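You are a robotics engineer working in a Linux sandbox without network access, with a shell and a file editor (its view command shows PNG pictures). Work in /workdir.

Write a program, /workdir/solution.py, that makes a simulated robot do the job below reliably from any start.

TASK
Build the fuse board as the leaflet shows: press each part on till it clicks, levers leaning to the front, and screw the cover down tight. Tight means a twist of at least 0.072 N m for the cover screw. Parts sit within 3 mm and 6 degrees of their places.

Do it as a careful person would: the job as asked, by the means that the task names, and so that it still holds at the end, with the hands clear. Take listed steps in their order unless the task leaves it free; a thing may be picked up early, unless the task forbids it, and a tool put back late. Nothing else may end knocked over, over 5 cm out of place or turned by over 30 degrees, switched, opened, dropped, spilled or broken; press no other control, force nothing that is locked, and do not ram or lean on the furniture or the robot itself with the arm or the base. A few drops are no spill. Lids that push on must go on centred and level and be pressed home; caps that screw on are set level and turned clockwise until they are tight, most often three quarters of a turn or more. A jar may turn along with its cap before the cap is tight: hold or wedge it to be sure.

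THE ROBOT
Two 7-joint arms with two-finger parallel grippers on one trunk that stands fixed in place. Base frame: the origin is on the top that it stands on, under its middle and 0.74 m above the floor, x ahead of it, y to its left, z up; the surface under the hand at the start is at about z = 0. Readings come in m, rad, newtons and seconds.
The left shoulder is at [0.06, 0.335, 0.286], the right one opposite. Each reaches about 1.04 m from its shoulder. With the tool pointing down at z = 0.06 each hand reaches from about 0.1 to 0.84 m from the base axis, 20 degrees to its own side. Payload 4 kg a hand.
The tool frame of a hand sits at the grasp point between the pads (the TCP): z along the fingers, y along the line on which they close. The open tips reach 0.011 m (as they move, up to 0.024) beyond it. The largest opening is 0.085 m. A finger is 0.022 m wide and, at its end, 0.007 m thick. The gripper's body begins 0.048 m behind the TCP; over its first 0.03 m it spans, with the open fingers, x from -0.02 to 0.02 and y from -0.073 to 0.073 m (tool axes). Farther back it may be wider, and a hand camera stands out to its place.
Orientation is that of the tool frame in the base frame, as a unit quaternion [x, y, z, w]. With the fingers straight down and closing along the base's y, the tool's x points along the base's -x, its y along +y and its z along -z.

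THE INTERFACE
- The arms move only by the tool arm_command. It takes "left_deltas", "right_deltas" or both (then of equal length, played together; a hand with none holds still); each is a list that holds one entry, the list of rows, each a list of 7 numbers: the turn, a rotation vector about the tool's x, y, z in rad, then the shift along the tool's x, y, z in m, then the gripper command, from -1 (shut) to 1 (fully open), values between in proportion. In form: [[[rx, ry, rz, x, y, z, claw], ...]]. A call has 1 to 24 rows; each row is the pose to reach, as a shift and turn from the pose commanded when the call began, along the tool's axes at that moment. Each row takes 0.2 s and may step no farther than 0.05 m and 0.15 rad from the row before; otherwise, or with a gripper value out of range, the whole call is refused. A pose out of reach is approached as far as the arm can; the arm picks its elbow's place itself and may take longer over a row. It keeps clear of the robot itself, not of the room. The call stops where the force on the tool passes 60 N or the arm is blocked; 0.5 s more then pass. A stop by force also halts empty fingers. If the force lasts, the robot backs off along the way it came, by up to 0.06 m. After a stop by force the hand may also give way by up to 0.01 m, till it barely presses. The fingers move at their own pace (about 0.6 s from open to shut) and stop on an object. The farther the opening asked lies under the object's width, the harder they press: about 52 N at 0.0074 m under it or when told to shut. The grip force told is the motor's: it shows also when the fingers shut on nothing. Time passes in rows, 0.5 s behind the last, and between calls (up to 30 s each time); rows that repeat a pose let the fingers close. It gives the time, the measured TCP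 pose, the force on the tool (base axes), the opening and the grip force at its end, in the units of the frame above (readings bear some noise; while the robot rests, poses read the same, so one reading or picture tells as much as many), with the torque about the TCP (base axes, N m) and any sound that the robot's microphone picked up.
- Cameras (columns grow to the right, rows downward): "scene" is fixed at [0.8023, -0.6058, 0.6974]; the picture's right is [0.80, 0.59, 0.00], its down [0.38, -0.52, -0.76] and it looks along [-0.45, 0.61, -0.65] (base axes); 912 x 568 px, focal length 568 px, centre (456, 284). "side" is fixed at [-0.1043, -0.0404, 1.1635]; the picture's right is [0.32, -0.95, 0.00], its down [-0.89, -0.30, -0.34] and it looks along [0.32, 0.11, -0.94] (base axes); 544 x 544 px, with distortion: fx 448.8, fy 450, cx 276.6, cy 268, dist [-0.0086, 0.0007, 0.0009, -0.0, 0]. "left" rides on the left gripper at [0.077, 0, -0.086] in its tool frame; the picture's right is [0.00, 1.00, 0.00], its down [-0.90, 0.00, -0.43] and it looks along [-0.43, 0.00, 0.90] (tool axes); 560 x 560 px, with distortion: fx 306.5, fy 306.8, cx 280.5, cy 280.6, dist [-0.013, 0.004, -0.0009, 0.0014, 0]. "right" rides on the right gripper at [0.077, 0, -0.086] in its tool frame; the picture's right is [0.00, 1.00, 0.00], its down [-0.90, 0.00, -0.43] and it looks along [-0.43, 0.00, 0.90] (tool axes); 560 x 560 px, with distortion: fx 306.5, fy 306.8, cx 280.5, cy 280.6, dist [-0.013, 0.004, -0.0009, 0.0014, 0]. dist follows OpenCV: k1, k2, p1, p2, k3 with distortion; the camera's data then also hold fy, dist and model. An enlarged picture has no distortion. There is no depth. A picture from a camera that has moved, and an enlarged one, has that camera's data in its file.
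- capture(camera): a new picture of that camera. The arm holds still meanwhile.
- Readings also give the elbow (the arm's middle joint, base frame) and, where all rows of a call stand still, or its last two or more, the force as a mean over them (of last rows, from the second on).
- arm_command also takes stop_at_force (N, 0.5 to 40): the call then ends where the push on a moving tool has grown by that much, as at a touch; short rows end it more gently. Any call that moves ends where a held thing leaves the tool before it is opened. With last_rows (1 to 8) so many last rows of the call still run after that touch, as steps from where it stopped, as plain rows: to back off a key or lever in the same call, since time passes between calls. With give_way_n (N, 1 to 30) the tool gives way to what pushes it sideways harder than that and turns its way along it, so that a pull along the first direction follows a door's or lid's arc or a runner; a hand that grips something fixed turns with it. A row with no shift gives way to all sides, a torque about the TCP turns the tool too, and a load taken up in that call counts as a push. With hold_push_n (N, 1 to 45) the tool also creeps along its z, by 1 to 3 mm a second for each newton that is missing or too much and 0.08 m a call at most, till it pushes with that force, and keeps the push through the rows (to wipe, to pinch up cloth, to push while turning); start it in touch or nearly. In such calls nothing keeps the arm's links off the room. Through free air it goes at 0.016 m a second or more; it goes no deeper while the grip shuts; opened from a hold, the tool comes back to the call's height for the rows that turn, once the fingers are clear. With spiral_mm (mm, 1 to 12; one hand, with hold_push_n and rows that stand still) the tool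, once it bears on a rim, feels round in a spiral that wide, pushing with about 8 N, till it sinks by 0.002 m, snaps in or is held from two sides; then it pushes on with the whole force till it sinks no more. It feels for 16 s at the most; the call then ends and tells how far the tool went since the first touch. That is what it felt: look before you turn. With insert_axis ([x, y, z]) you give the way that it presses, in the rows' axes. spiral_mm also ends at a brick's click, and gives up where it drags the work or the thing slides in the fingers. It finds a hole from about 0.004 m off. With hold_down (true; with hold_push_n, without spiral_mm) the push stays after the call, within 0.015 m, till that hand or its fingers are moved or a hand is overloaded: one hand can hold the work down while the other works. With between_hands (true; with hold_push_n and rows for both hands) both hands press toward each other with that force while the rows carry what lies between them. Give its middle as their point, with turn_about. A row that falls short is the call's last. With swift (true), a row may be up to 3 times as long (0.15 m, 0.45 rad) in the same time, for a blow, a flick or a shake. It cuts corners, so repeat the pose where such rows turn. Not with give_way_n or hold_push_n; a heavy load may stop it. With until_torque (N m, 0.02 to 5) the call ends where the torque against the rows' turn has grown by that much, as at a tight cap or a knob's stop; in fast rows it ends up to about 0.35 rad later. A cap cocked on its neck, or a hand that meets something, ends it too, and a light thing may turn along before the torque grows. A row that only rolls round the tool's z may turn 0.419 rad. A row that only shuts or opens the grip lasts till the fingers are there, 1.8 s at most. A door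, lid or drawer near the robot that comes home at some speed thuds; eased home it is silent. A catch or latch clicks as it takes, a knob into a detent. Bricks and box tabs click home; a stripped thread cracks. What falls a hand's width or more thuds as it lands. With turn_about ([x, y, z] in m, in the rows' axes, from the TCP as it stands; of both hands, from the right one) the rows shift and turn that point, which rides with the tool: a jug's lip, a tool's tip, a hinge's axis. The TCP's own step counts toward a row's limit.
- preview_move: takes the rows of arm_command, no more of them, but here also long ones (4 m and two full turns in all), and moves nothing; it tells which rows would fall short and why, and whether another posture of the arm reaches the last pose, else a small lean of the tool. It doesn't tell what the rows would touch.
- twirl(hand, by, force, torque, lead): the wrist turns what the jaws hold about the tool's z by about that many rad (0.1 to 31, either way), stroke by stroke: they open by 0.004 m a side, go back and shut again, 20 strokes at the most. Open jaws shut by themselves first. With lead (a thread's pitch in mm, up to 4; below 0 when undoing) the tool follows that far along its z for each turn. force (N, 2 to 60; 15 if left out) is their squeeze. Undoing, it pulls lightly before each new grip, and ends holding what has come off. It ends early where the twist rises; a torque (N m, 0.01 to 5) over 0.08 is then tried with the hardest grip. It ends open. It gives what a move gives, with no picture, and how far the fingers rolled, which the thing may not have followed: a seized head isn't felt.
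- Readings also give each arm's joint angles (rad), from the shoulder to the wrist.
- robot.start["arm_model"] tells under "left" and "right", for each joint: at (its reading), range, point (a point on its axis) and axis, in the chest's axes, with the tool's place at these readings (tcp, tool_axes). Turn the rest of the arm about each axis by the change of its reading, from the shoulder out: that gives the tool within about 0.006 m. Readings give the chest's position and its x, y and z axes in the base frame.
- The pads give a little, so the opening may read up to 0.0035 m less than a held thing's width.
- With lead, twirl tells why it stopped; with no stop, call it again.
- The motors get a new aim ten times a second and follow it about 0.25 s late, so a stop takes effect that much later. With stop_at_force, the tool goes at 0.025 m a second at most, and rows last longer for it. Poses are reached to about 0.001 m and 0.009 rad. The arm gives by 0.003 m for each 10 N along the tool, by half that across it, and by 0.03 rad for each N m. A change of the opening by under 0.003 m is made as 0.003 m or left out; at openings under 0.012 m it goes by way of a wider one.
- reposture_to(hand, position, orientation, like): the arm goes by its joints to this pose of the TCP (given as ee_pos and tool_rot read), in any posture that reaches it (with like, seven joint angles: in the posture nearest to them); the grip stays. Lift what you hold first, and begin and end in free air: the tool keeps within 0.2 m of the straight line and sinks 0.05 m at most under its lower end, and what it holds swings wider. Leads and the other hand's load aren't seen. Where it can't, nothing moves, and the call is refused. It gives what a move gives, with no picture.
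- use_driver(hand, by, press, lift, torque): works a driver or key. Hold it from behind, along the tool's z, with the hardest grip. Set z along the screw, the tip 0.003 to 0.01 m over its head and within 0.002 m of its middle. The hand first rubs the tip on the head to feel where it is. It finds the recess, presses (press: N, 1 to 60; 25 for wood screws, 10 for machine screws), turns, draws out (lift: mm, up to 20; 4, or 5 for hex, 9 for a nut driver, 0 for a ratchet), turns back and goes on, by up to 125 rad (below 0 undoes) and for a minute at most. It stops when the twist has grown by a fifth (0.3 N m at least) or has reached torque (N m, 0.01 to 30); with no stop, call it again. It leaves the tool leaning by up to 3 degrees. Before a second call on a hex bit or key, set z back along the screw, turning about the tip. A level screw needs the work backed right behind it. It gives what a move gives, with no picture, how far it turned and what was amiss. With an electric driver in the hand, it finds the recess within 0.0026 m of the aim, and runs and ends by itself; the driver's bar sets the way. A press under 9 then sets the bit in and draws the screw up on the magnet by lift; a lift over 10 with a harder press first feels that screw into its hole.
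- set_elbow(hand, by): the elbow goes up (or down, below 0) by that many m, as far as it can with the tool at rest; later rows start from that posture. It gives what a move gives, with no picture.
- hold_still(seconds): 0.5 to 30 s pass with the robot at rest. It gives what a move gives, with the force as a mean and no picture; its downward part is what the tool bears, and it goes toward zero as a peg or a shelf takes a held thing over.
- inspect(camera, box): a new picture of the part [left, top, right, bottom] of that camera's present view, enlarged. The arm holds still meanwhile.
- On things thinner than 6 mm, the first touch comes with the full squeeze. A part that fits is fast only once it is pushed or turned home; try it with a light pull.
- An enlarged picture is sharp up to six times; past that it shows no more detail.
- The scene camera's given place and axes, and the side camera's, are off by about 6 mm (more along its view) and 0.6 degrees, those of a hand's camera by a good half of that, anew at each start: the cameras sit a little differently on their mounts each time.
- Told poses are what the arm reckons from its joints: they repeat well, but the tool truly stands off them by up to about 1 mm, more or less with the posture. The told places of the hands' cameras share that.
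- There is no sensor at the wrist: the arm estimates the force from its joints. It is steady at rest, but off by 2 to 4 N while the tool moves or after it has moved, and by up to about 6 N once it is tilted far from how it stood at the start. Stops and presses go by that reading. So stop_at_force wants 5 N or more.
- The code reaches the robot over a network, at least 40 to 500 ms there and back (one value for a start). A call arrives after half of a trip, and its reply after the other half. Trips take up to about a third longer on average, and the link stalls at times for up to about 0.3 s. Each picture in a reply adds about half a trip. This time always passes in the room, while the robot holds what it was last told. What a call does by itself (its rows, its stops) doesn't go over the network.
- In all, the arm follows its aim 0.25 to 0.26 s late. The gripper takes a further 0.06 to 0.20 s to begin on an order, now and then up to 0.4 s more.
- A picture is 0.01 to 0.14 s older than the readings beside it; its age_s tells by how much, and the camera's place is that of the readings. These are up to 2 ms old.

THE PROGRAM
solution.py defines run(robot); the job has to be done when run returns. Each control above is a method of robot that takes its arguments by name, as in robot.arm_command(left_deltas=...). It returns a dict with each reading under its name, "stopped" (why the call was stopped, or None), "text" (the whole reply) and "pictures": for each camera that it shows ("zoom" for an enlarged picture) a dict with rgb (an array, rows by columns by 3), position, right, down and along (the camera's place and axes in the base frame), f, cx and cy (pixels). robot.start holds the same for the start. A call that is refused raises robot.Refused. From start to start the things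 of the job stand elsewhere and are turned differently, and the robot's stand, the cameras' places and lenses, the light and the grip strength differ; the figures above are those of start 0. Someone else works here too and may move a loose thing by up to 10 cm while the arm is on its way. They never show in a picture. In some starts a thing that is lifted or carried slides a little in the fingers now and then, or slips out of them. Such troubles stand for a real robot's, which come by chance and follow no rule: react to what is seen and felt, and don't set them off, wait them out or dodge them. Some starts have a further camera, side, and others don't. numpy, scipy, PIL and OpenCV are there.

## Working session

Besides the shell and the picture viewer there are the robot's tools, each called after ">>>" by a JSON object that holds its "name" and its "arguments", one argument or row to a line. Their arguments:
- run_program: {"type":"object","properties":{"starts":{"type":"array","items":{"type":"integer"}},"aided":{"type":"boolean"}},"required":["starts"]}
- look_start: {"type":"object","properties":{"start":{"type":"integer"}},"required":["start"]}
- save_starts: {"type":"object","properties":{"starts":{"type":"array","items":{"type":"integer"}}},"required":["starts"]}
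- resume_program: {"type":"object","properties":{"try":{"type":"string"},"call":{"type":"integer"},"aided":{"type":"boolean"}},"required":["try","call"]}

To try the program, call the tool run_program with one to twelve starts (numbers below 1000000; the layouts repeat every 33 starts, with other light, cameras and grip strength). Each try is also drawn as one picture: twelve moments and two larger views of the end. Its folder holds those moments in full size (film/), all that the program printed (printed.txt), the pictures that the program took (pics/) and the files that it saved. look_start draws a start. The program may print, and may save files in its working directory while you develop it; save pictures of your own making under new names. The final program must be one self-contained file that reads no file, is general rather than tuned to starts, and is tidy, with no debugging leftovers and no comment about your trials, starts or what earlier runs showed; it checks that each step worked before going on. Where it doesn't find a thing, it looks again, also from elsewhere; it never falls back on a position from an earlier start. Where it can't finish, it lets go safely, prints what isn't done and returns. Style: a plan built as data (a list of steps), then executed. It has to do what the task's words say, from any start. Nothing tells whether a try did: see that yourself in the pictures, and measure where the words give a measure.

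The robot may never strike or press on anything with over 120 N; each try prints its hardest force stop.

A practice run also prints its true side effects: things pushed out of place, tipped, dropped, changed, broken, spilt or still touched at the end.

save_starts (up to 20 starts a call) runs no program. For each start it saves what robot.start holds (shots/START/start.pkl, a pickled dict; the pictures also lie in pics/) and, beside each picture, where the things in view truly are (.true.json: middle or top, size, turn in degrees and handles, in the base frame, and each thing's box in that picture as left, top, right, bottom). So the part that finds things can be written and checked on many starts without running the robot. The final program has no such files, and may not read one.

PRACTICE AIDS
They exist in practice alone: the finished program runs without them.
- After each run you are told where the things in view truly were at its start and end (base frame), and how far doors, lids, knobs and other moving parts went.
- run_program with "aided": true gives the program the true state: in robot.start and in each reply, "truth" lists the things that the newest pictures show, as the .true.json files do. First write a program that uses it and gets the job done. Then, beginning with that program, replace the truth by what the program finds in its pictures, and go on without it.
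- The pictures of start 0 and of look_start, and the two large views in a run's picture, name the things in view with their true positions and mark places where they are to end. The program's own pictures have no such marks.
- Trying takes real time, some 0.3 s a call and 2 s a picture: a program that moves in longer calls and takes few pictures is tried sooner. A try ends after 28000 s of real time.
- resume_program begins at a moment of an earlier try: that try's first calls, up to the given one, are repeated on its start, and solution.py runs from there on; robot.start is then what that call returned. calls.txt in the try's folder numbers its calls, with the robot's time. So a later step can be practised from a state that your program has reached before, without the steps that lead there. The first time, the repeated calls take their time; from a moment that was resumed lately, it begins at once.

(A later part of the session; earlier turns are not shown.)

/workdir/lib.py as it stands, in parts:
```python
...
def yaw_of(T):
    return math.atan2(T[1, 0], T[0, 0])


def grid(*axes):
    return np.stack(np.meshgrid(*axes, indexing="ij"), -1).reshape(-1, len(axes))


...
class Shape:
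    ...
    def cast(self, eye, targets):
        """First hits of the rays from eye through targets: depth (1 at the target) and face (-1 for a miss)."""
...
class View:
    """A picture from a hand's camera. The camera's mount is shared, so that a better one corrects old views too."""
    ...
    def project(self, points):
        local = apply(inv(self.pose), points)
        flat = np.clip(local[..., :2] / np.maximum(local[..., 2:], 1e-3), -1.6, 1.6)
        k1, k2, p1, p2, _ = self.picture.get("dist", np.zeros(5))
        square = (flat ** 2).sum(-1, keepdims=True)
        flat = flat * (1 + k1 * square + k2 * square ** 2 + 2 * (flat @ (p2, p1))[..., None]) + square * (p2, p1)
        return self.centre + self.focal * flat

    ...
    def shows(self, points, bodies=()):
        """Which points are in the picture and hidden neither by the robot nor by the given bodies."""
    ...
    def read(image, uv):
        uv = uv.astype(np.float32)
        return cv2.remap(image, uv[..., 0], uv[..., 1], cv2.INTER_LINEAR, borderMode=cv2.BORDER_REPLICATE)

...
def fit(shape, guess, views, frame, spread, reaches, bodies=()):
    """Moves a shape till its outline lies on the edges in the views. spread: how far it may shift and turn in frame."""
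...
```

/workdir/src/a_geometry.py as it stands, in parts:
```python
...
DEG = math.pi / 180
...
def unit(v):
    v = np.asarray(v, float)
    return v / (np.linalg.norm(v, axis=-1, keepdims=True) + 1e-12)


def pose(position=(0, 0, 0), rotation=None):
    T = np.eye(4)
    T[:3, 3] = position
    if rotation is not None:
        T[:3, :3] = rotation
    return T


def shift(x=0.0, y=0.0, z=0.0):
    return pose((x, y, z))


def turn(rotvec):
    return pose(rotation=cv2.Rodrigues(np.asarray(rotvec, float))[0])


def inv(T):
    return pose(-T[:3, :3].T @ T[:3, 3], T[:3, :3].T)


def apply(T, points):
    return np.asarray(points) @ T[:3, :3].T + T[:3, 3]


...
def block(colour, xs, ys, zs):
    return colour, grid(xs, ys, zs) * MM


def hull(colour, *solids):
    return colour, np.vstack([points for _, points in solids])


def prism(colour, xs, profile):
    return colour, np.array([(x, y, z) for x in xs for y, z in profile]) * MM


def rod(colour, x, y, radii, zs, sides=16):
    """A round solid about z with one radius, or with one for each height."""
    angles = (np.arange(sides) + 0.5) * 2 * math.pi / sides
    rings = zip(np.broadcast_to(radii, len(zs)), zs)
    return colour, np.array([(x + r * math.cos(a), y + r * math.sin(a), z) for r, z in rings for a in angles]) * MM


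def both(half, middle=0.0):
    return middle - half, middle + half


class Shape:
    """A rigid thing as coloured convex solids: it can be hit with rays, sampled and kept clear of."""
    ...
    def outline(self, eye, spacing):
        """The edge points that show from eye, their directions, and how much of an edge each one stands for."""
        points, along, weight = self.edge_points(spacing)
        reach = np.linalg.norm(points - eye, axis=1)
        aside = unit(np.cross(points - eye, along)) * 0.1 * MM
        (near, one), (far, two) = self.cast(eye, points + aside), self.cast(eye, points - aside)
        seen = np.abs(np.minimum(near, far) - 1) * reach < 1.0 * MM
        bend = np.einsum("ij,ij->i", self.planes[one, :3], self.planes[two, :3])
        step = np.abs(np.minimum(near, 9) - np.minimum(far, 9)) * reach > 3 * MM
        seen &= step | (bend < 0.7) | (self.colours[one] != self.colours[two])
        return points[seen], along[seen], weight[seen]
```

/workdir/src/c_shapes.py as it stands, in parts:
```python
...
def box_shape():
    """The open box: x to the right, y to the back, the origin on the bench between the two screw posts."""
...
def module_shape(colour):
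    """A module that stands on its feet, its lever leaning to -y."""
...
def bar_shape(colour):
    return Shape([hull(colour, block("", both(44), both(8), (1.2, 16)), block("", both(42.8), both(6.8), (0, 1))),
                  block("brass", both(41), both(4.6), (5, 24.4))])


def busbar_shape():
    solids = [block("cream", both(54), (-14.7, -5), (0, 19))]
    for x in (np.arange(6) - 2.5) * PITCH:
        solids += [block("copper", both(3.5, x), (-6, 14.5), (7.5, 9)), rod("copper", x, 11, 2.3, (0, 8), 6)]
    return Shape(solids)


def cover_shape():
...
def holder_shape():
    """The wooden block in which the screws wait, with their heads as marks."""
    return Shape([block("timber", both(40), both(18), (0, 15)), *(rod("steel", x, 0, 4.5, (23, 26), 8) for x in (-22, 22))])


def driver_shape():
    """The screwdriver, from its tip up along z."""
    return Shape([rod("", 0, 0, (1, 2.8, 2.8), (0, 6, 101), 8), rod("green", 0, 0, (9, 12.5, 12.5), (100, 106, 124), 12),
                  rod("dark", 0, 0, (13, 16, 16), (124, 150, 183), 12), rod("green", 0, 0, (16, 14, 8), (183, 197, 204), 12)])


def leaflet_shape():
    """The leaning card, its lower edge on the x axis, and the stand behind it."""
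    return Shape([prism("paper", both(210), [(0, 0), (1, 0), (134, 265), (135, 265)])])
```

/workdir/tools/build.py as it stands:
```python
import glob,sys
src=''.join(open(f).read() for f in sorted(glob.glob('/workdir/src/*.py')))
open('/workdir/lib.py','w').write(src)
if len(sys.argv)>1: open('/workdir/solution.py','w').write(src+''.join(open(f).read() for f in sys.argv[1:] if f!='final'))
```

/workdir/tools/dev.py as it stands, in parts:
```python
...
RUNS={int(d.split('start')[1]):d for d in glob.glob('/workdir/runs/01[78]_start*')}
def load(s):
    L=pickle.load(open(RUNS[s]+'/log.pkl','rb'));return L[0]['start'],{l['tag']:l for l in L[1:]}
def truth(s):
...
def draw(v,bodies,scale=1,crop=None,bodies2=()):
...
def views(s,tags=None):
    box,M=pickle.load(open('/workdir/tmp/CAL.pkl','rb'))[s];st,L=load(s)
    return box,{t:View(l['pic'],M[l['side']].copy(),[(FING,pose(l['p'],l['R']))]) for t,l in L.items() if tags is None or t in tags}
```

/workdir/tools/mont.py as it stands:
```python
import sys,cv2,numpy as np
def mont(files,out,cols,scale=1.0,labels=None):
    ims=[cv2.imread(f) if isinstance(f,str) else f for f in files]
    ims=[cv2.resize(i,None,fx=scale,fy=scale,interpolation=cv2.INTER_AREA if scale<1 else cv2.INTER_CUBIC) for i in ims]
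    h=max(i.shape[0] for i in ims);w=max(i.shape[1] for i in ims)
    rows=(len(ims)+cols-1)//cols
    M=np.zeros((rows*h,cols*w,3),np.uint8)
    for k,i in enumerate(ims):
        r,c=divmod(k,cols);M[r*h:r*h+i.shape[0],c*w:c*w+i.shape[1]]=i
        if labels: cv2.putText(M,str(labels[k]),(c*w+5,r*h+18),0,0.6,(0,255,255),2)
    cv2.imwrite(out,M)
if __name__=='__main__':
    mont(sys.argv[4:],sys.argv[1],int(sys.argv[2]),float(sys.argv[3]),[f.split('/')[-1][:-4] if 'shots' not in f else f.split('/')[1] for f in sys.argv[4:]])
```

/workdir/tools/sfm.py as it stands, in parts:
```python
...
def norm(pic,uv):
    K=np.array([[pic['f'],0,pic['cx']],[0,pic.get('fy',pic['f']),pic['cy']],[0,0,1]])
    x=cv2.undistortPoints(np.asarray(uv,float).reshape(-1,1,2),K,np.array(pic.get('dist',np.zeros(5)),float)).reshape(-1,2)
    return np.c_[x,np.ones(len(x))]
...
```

View /workdir/tmp/a.png

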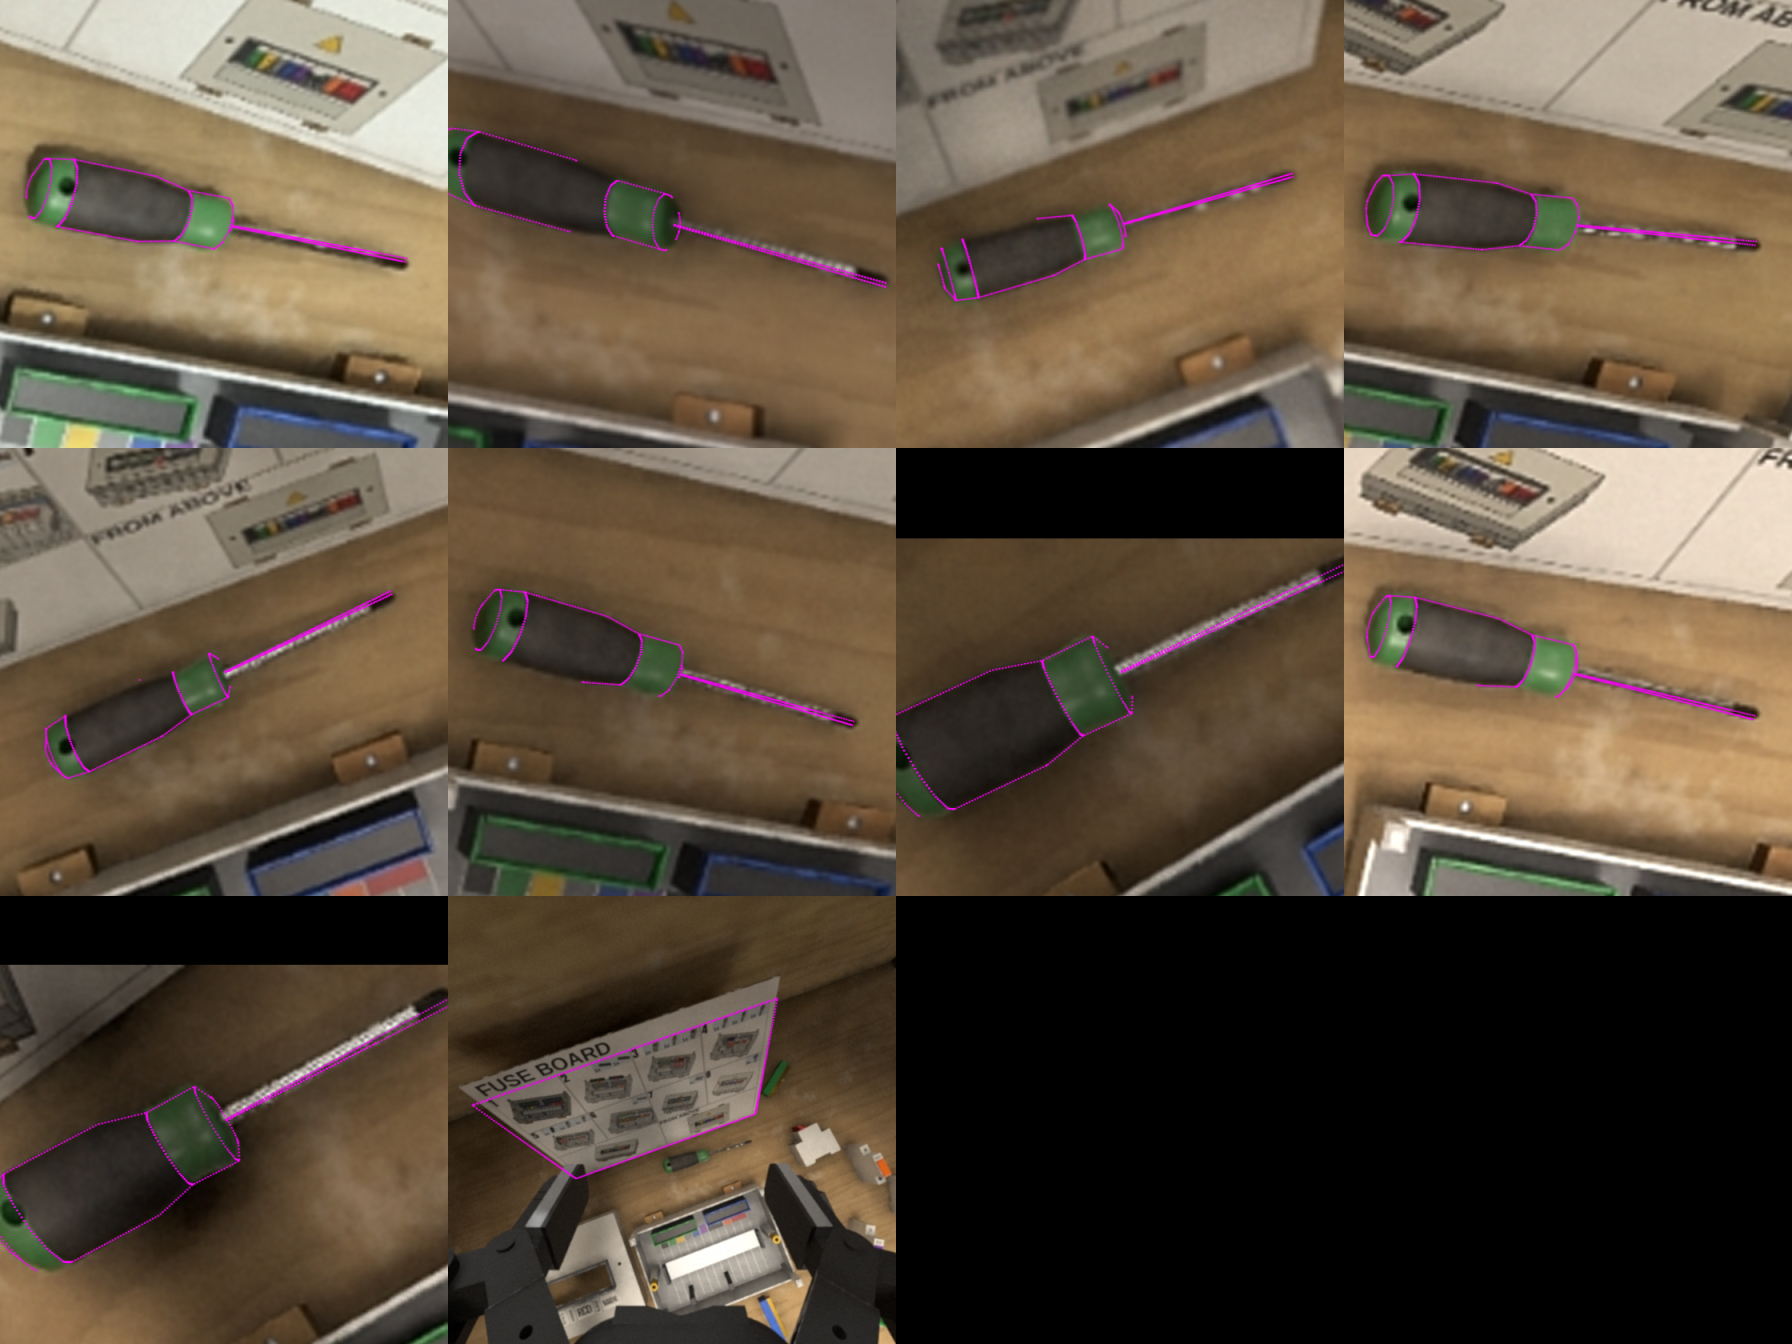

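```bash
cd /workdir; sed -i 's|seen = np.abs(np.minimum(near, far) - 1) \* reach < 1.0 \* MM|seen = ((1 - np.maximum(near, far)) * reach < 0.5 * MM) \& ((np.minimum(near, far) - 1) * reach < 3 * MM)|' src/a_geometry.py
cat > src/c_shapes_robot.py <<'E'


# ---------------------------------------------------------------- the robot's own shape, in mm

CAMERA = pose((0.077, 0, -0.086), np.column_stack([Y, unit((-0.9, 0, -0.43)), unit((-0.43, 0, 0.9))]))
FULL_OPENING = 85


def fingertip(opening):
    """How far the fingertips reach beyond the tool's origin at an opening."""
    return math.sqrt(57.5 ** 2 - (opening / 2 - 5.7) ** 2) - 33


@cache
def gripper_shape(opening):
    tip, half = fingertip(opening), opening / 2
    solids = [block("", both(20), both(37), (-85, -48)), rod("", 0, 0, 39, (-150, -80), 8),
              block("", (-58, -30), both(22), (-118, -83)), block("", (30, 96), both(22), (-116, -88))]
    for k in (-1, 1):
        solids += [hull("", block("", both(11), (k * half, k * (half + 7)), (tip - 37.5, tip - 2)),
                        block("", both(9), (k * half, k * (half + 7)), (tip - 2, tip))),
                   hull("", block("", both(7.5), (k * (half + 6), k * (half + 13.5)), (tip - 9, tip - 6)),
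                        block("", both(7.5), (k * (half + 6), k * (half + 15.5)), (tip - 40, tip - 38))),
                   hull("", block("", both(15), (k * (half + 6), k * (half + 36)), (tip - 50, tip - 38)),
                        block("", both(16), (k * 30, k * (62 + 11 * opening / FULL_OPENING)), (-80, -64))),
                   hull("", block("", both(19.5), (k * (half + 2), k * (half + 22)), (tip - 52, tip - 40)),
                        block("", both(19.5), (k * 8, k * 25), (-70, -60)))]
    return Shape(solids)


def mast_shape():
    """The camera mast that stands between the arms."""
    return Shape([rod("", 0, 0, 50, (0, 62), 12), block("", (-110, 42), both(33), (55, 112)),
                  hull("", rod("", -25, 0, 24, (100,), 8), rod("", -190, 0, 24, (1100,), 8))])
E
cat > tmp/t.py <<'E'
import sys;sys.path.insert(0,'/workdir/tools')
from dev import *
ims=[]
for d in (140,150,160,170,180,190):
    S=Shape([prism("paper", both(210), [(0, 0), (1, 0), (d, 265), (d+1, 265)])]);r=[]
    for s in (0,1,14,19,27):
        box,V=views(s,('l4','l2'));t=truth(s)['leaflet'];G=shift(*t['centre'][:2])@turn(Z*t['yaw']*DEG)@shift(y=-.0965)
        f=fit(S,G,list(V.values()),G,np.array([.005,.005,0,0.03,0,.01]),(.01,.004,.003));r.append((round(float(f.support),2),round(float((inv(G)@f.pose)[1,3]*1e3),1),round(float(apply(inv(G)@f.pose,S.vertices)[:,1].max()*1e3))))
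    print(d,r)
M=mast_shape()
for s,tags in((1,('r1','rc','r3','l3')),(13,('r1','l3'))):
    box,V=views(s,tags);L=load(s)[1]
    for t,v in V.items(): ims.append(draw(v,[(M,np.eye(4)),(gripper_shape(85),pose(L[t]['p'],L[t]['R']))],1))
for s in(0,1,5,16,22,7):
    o=pickle.load(open(f'shots/{s}/start.pkl','rb'));v=View(o['pictures']['scene'],np.zeros(6));im=draw(v,[(M,np.eye(4))],2);u,w=(v.project(np.array([0,0,.2]))*2).astype(int)
    ims.append(cv2.copyMakeBorder(im,400,400,400,400,0)[w+120:w+680,u+120:u+680])
mont(ims,'tmp/a.png',4,.8)
E
python tmp/t.py
```

```text
140 [(0.65, 1.5, 143), (0.53, 0.1, 146), (0.61, 1.7, 146), (0.52, 0.4, 143), (0.65, 2.5, 139)]
150 [(0.82, 1.5, 156), (0.64, 0.2, 157), (0.74, 1.8, 155), (0.65, 0.5, 152), (0.8, 2.6, 156)]
160 [(0.68, 1.5, 162), (0.47, 0.5, 163), (0.58, 1.8, 158), (0.47, -0.6, 160), (0.62, 2.6, 159)]
170 [(0.65, 1.5, 171), (0.46, 0.6, 170), (0.55, 1.8, 176), (0.41, 0.6, 176), (0.61, 2.6, 165)]
180 [(0.63, 1.5, 176), (0.42, 0.8, 180), (0.51, 1.7, 181), (0.47, 0.4, 181), (0.58, 2.5, 177)]
190 [(0.64, 1.6, 186), (0.42, 0.8, 184), (0.51, 1.8, 188), (0.46, 0.5, 195), (0.57, 2.5, 193)]
```

View /workdir/tmp/a.png

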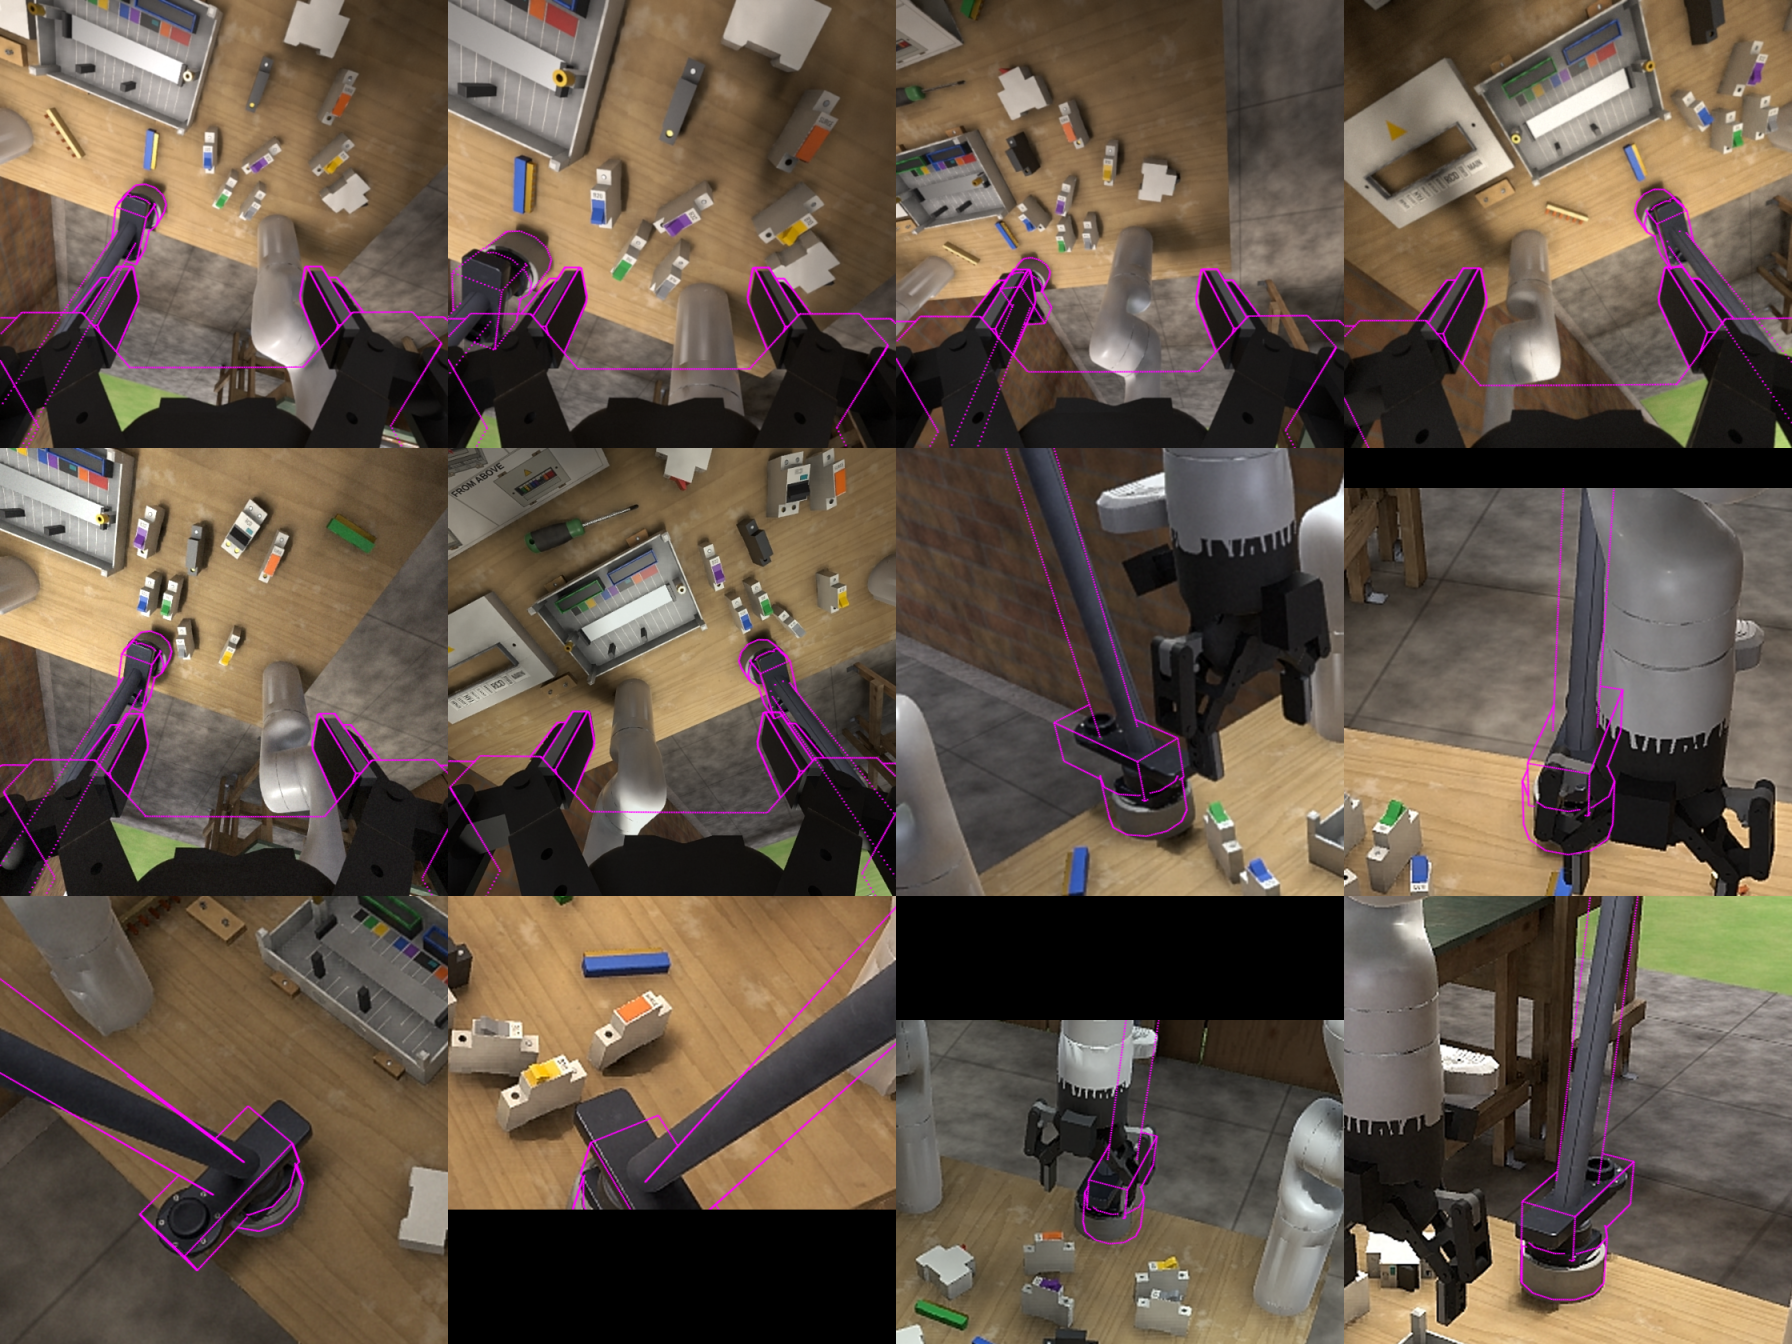

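```bash
cd /workdir; python - <<'E'
s=open('src/c_shapes_robot.py').read()
s=s.replace('rod("", 0, 0, 50, (0, 62), 12), block("", (-110, 42), both(33), (55, 112))','rod("", 0, 0, (53, 53, 45), (0, 45, 85), 12), block("", (-110, 66), both(31), (70, 112))')
open('src/c_shapes_robot.py','w').write(s)
s=open('src/c_shapes.py').read()
i=s.index('def driver_shape')
s=s[:i]+'''def driver_shape():
    """The screwdriver, from its tip up along z."""
    return Shape([rod("", 0, 0, (1, 2.6, 2.6), (0, 6, 103), 8), rod("green", 0, 0, (8.5, 12.9, 12.9), (102, 105.5, 127), 12),
                  rod("dark", 0, 0, (12.9, 16.4, 16.5), (127, 146, 188), 12), rod("green", 0, 0, (16.5, 14.6, 7), (188, 200, 204), 12)])


def leaflet_shape():
    """The leaning card with its lower edge on the x axis."""
    return Shape([prism("paper", both(210), [(0, 0), (1, 0), (153, 265), (154, 265)])])
'''
open('src/c_shapes.py','w').write(s)
E
cat >> tools/dev.py <<'E'
NAMES={'blank module':'dark','green breaker':'green','yellow breaker':'yellow','grey breaker':'grey','blue breaker':'blue','purple breaker':'purple','earth leakage trip':'black','surge module':'orange','main isolator':'red'}
E
cat > tmp/gt.py <<'E'
# fitted ground truth poses for the dataset
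import sys;sys.path.insert(0,'/workdir/tools')
from dev import *
SH={n:module_shape(c) for n,c in NAMES.items()}
SH.update({'green terminal bar':bar_shape('green'),'blue terminal bar':bar_shape('blue'),'busbar':busbar_shape(),'fuse board cover':cover_shape(),'green screwdriver':driver_shape(),'leaflet':leaflet_shape(),'holder':holder_shape(),'box':box_shape()})
if __name__=='__main__':
  GT={}
  for s in sorted(RUNS):
    box,V=views(s);th=truth(s);G={'box':box}
    c=np.mean(list(th.pop('cover screw')),0);th['holder']=dict(centre=c,yaw=yaw_of(box)/DEG,tilt=0)
    for n,t in th.items():
        at=shift(*t['centre'][:2])@turn(Z*t['yaw']*DEG);S=SH[n]
        if n in NAMES and t['tilt']>40: gs=[shift(*t['centre'][:2])@turn(Z*a*DEG)@shift(z=S.high[0])@turn(k*Y*90*DEG)@shift(z=-.041) for a in np.arange(4)*90+t['yaw'] for k in(-1,1)]
        elif 'terminal' in n: gs=[at@shift(z=.008)@turn(k*X*90*DEG)@shift(z=-.0122) for k in(-1,1)]
        elif n=='leaflet': gs=[at@shift(y=-.095)]
        elif 'driver' in n: gs=[at@shift(z=.0115)@turn(-Y*86*DEG)@shift(z=-.102)]
        else: gs=[at]
        vs=[v for v in V.values() if v.shows(apply(gs[0],S.vertices)).mean()>(.8 if n!='leaflet' else .2)]
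        if not vs: print(s,n,'unseen');G[n]=gs[0];continue
        fs=[fit(S,g,vs,shift(*t['centre']),np.array([.002,.002,0,0,0,.05]),(.004,.003)) for g in gs];f=max(fs,key=lambda f:f.support);G[n]=f.pose
        if f.support<.6 or len(fs)>1 and sorted(x.support for x in fs)[-2]>f.support-.02: print(s,n,len(vs),np.sort([x.support for x in fs])[::-1][:3])
    GT[s]=G
  pickle.dump(GT,open('tmp/GT.pkl','wb'))
E
python tmp/gt.py; cat > tmp/t.py <<'E'
import sys;sys.path[:0]=['/workdir/tools','/workdir/tmp']
from dev import *
from gt import SH
GT=pickle.load(open('tmp/GT.pkl','rb'));D={};WO=[]
for s in GT:
    box,V=views(s);G=GT[s]
    for tag,v in V.items():
        sh=v.shade;ch=np.dstack([sh[...,0]-sh[...,1],sh[...,2]-sh[...,1],sh.mean(2)])
        g=np.c_[grid(np.arange(0.1,.6,.01),np.arange(-.3,.6,.01)),np.zeros(50*90)]
        bodies=[(SH[n],T) for n,T in G.items()];ok=v.shows(g,bodies)
        if ok.sum()<100: continue
        g=g[ok];w=v.read(ch,v.project(g)[None])[0];wood=np.median(w,0);WO.append((s,tag,wood))
        D.setdefault('wood',[]).extend(np.c_[w[::60,:2]-wood[:2],w[::60,2]*0])
        for n,T in G.items():
            S=SH[n];P=apply(T,S.vertices);lo,hi=P.min(0),P.max(0);st=max(.002,S.radius/30)
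            q=grid(np.arange(lo[0],hi[0],st),np.arange(lo[1],hi[1],st),[0]);eye=np.array([*(lo+hi)[:2]/2,20.])
            d,f=S.cast(apply(inv(T),eye),apply(inv(T),q));ok=(f>=0)&((S.planes[f,:3]@T[:3,:3].T)[:,2]>.45)
            p=eye+d[ok,None]*(q[ok]-eye);col=S.colours[f[ok]];ok=v.shows(p,bodies);p,col=p[ok],col[ok]
            if len(p)<20: continue
            val=v.read(ch,v.project(p)[None])[0];near=np.argsort(np.linalg.norm(g-p.mean(0),axis=1))[:150];lw=np.median(w[near,2])
            for c in set(col):
                if (col==c).sum()>=3: D.setdefault((n.split()[-1] if n not in NAMES else 'mod')+':'+c,[]).append(np.median(val[col==c],0)-[*wood[:2],lw])
for k in sorted(D):
    a=np.array(D[k]);print(f'{k:22s}',len(a),*[np.percentile(a[:,i],[3,50,97]) for i in range(3)])
for s in (0,1,13,22): print(s,[(t,w.round(2).tolist()) for q,t,w in WO if q==s])
print(np.percentile([w for *_,w in WO],[0,5,50,95,100],axis=0))
E
python tmp/t.py
```

```text
0 earth leakage trip 2 [0.32 0.3  0.3 ]
0 main isolator 4 [0.32 0.31 0.3 ]
1 fuse board cover 3 [0.51]
1 earth leakage trip 3 [0.35 0.32 0.24]
1 main isolator 3 [0.31 0.28 0.27]
1 leaflet 5 [0.57]
2 earth leakage trip 2 [0.31 0.3  0.26]
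2 main isolator 4 [0.31 0.3  0.3 ]
2 leaflet 4 [0.54]
4 blank module 4 [0.58]
4 green breaker 4 [0.5]
4 yellow breaker 5 [0.51]
4 grey breaker 5 [0.42]
4 blue breaker 6 [0.48]
4 purple breaker 5 [0.56]
4 earth leakage trip 4 [0.28 0.27 0.27]
4 surge module 4 [0.38]
4 main isolator 6 [0.25 0.24 0.23]
4 green terminal bar 4 [0.5  0.38]
4 blue terminal bar 3 [0.42 0.41]
4 leaflet 6 [0.59]
6 earth leakage trip 3 [0.28 0.28 0.25]
6 main isolator 5 [0.28 0.28 0.26]
6 leaflet 5 [0.57]
10 earth leakage trip 3 [0.35 0.33 0.29]
10 main isolator 3 [0.33 0.33 0.31]
10 busbar 3 [0.56]
10 leaflet 6 [0.57]
13 main isolator 4 [0.3  0.29 0.29]
14 green breaker 6 [0.54]
14 yellow breaker 5 [0.57]
14 purple breaker 4 [0.53]
14 earth leakage trip 3 [0.3  0.29 0.28]
14 surge module 4 [0.58]
14 main isolator 4 [0.25 0.25 0.23]
16 main isolator 4 [0.24 0.22 0.22]
17 blank module 5 [0.58]
17 green breaker 7 [0.57]
17 yellow breaker 5 [0.5]
17 grey breaker 5 [0.55]
17 blue breaker 3 [0.59]
17 earth leakage trip 4 [0.3 0.3 0.3]
17 surge module 5 [0.45]
17 main isolator 3 [0.33 0.32 0.28]
17 busbar 2 [0.53]
17 leaflet 6 [0.52]
19 earth leakage trip 3 [0.28 0.27 0.27]
19 main isolator 3 [0.33 0.33 0.32]
19 leaflet 4 [0.53]
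22 fuse board cover 1 [0.56]
22 blank module 7 [0.43]
22 green breaker 4 [0.41]
22 yellow breaker 5 [0.52]
22 grey breaker 5 [0.48]
22 blue breaker 5 [0.49]
22 purple breaker 7 [0.49]
22 earth leakage trip 3 [0.29 0.28 0.25]
22 main isolator 5 [0.24 0.22 0.21]
22 blue terminal bar 5 [0.51 0.35]
22 leaflet 5 [0.35]
27 earth leakage trip 2 [0.36 0.33 0.31]
27 main isolator 4 [0.3  0.3  0.28]
30 earth leakage trip 4 [0.28 0.28 0.26]
30 main isolator 2 [0.31 0.31 0.29]
31 earth leakage trip 4 [0.29 0.27 0.26]
31 main isolator 3 [0.33 0.33 0.28]
bar:blue               77 [-0.62 -0.46 -0.31] [0.65 0.83 0.91] [-0.4  -0.13  0.12]
bar:brass              144 [-0.19  0.01  0.06] [-0.6  -0.43  0.18] [-0.63 -0.14  0.5 ]
bar:green              67 [-0.99 -0.77 -0.52] [-0.38 -0.27 -0.08] [-0.56 -0.21  0.05]
box:                   111 [-0.2  -0.18 -0.13] [0.25 0.3  0.33] [-0.02  0.37  0.96]
box:black              95 [-0.28 -0.17 -0.15] [0.29 0.3  0.4 ] [-0.82 -0.45  0.13]
box:blue               100 [-0.37 -0.28 -0.11] [0.48 0.63 0.73] [-0.49 -0.16  0.3 ]
box:brass              97 [-0.17 -0.    0.1 ] [-0.57 -0.31  0.23] [-0.53 -0.07  0.6 ]
box:dark               113 [-0.21 -0.18 -0.15] [0.28 0.3  0.43] [-0.77 -0.46 -0.04]
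box:green              71 [-0.67 -0.52 -0.38] [-0.18 -0.02  0.08] [-0.47 -0.18  0.11]
box:grey               114 [-0.18 -0.17 -0.16] [0.28 0.29 0.3 ] [-0.05  0.15  0.47]
box:line               95 [-0.19 -0.17 -0.16] [0.28 0.29 0.3 ] [0.05 0.27 0.7 ]
box:orange             98 [0.1  0.28 0.41] [-0.22  0.03  0.18] [-0.27 -0.04  0.41]
box:purple             89 [-0.06  0.09  0.21] [0.55 0.78 0.94] [-0.26 -0.02  0.37]
box:red                100 [0.21 0.54 0.82] [0.23 0.26 0.35] [-0.53 -0.24  0.34]
box:yellow             72 [-0.14 -0.03  0.02] [-0.78 -0.4  -0.11] [-0.33  0.13  0.36]
busbar:copper          50 [-0.13  0.23  0.36] [-0.26 -0.16  0.26] [-0.78 -0.32  0.33]
busbar:cream           49 [-0.15 -0.05 -0.03] [-0.06 -0.02  0.23] [0.17 0.35 0.57]
cover:                 50 [-0.17 -0.16 -0.15] [0.26 0.27 0.28] [0.32 0.63 0.79]
cover:white            58 [-0.16 -0.16 -0.14] [0.25 0.26 0.27] [0.37 0.71 0.89]
cover:yellow           36 [-0.06  0.01  0.05] [-1.48 -0.65 -0.26] [0.05 0.37 0.53]
holder:steel           52 [-0.11 -0.07 -0.01] [0.03 0.14 0.22] [-0.16  0.1   0.27]
holder:timber          55 [0.   0.02 0.04] [-0.04 -0.04 -0.02] [0.01 0.16 0.29]
leaflet:paper          69 [-0.16 -0.14 -0.13] [0.23 0.24 0.26] [0.23 0.38 0.6 ]
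mod:black              62 [-0.21 -0.15 -0.01] [0.03 0.26 0.31] [-0.77  0.49  0.68]
mod:blue               97 [-0.61 -0.42 -0.29] [0.62 0.78 0.9 ] [-0.25 -0.07  0.15]
mod:dark               92 [-0.17 -0.15 -0.12] [0.24 0.28 0.3 ] [-0.69 -0.35  0.06]
mod:green              79 [-0.95 -0.73 -0.49] [-0.35 -0.22 -0.03] [-0.34 -0.15  0.14]
mod:grey               70 [-0.18 -0.17 -0.15] [0.28 0.3  0.31] [0.02 0.17 0.27]
mod:hole               360 [-0.19 -0.13 -0.02] [-0.15  0.22  0.29] [-1.21 -0.03  0.52]
mod:orange             71 [0.2  0.39 0.52] [-0.67 -0.29  0.01] [-0.26  0.08  0.3 ]
mod:purple             79 [0.05 0.18 0.32] [0.65 0.85 1.06] [-0.17 -0.01  0.27]
mod:red                65 [-0.22 -0.16 -0.01] [0.05 0.26 0.33] [-0.35  0.52  0.69]
mod:steel              539 [-0.19 -0.17 -0.14] [0.25 0.27 0.32] [-0.08  0.36  0.58]
mod:white              649 [-0.2  -0.16 -0.11] [0.23 0.26 0.29] [0.2  0.45 0.65]
mod:yellow             67 [-0.07 -0.    0.04] [-1.16 -0.69 -0.24] [-0.15  0.13  0.29]
screwdriver:           70 [-0.16 -0.1  -0.02] [0.06 0.18 0.27] [-0.47 -0.04  0.59]
screwdriver:dark       65 [-0.14 -0.13 -0.11] [0.2  0.23 0.24] [-0.63 -0.47 -0.22]
screwdriver:green      68 [-0.52 -0.49 -0.44] [-0.13 -0.09 -0.06] [-0.3  -0.2  -0.02]
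wood                   3065 [-0.09  0.    0.03] [-0.04  0.    0.19] [0. 0. 0.]
0 [('l1', [0.15000000596046448, -0.3100000023841858, 4.800000190734863]), ('r1', [0.18000000715255737, -0.3100000023841858, 5.050000190734863]), ('r2', [0.18000000715255737, -0.3100000023841858, 5.099999904632568]), ('rc', [0.18000000715255737, -0.3100000023841858, 5.119999885559082]), ('r3', [0.18000000715255737, -0.3100000023841858, 5.110000133514404]), ('l2', [0.15000000596046448, -0.3199999928474426, 4.829999923706055]), ('l3', [0.15000000596046448, -0.3100000023841858, 4.960000038146973]), ('lc', [0.15000000596046448, -0.3199999928474426, 5.119999885559082]), ('l4', [0.15000000596046448, -0.3199999928474426, 4.940000057220459])]
1 [('l1', [0.20999999344348907, -0.36000001430511475, 4.630000114440918]), ('r1', [0.20000000298023224, -0.3100000023841858, 4.940000057220459]), ('r2', [0.20999999344348907, -0.3100000023841858, 4.670000076293945]), ('rc', [0.20000000298023224, -0.3100000023841858, 4.840000152587891]), ('r3', [0.20000000298023224, -0.3100000023841858, 4.800000190734863]), ('l2', [0.2199999988079071, -0.36000001430511475, 4.699999809265137]), ('l3', [0.20999999344348907, -0.36000001430511475, 4.730000019073486]), ('lc', [0.20999999344348907, -0.36000001430511475, 5.070000171661377]), ('l4', [0.2199999988079071, -0.3499999940395355, 4.559999942779541])]
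13 [('l1', [0.18000000715255737, -0.33000001311302185, 4.710000038146973]), ('r1', [0.18000000715255737, -0.3100000023841858, 4.929999828338623]), ('r2', [0.18000000715255737, -0.3100000023841858, 4.590000152587891]), ('rc', [0.18000000715255737, -0.3100000023841858, 4.849999904632568]), ('r3', [0.18000000715255737, -0.3100000023841858, 4.71999979019165]), ('l2', [0.18000000715255737, -0.33000001311302185, 4.619999885559082]), ('l3', [0.18000000715255737, -0.33000001311302185, 4.639999866485596]), ('lc', [0.17000000178813934, -0.33000001311302185, 4.730000019073486]), ('l4', [0.1899999976158142, -0.33000001311302185, 4.480000019073486])]
22 [('l1', [0.1599999964237213, -0.28999999165534973, 4.980000019073486]), ('r1', [0.10999999940395355, -0.28999999165534973, 5.070000171661377]), ('r2', [0.10999999940395355, -0.28999999165534973, 5.130000114440918]), ('rc', [0.10999999940395355, -0.30000001192092896, 4.960000038146973]), ('r3', [0.10999999940395355, -0.28999999165534973, 4.960000038146973]), ('l2', [0.1599999964237213, -0.30000001192092896, 4.900000095367432]), ('l3', [0.1599999964237213, -0.3100000023841858, 4.829999923706055]), ('lc', [0.1599999964237213, -0.3100000023841858, 4.889999866485596]), ('l4', [0.1599999964237213, -0.3199999928474426, 4.949999809265137])]
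[[ 0.11 -0.41  4.46]
 [ 0.14 -0.4   4.53]
 [ 0.22 -0.33  4.8 ]
 [ 0.25 -0.29  5.07]
 [ 0.27 -0.27  5.13]]
```

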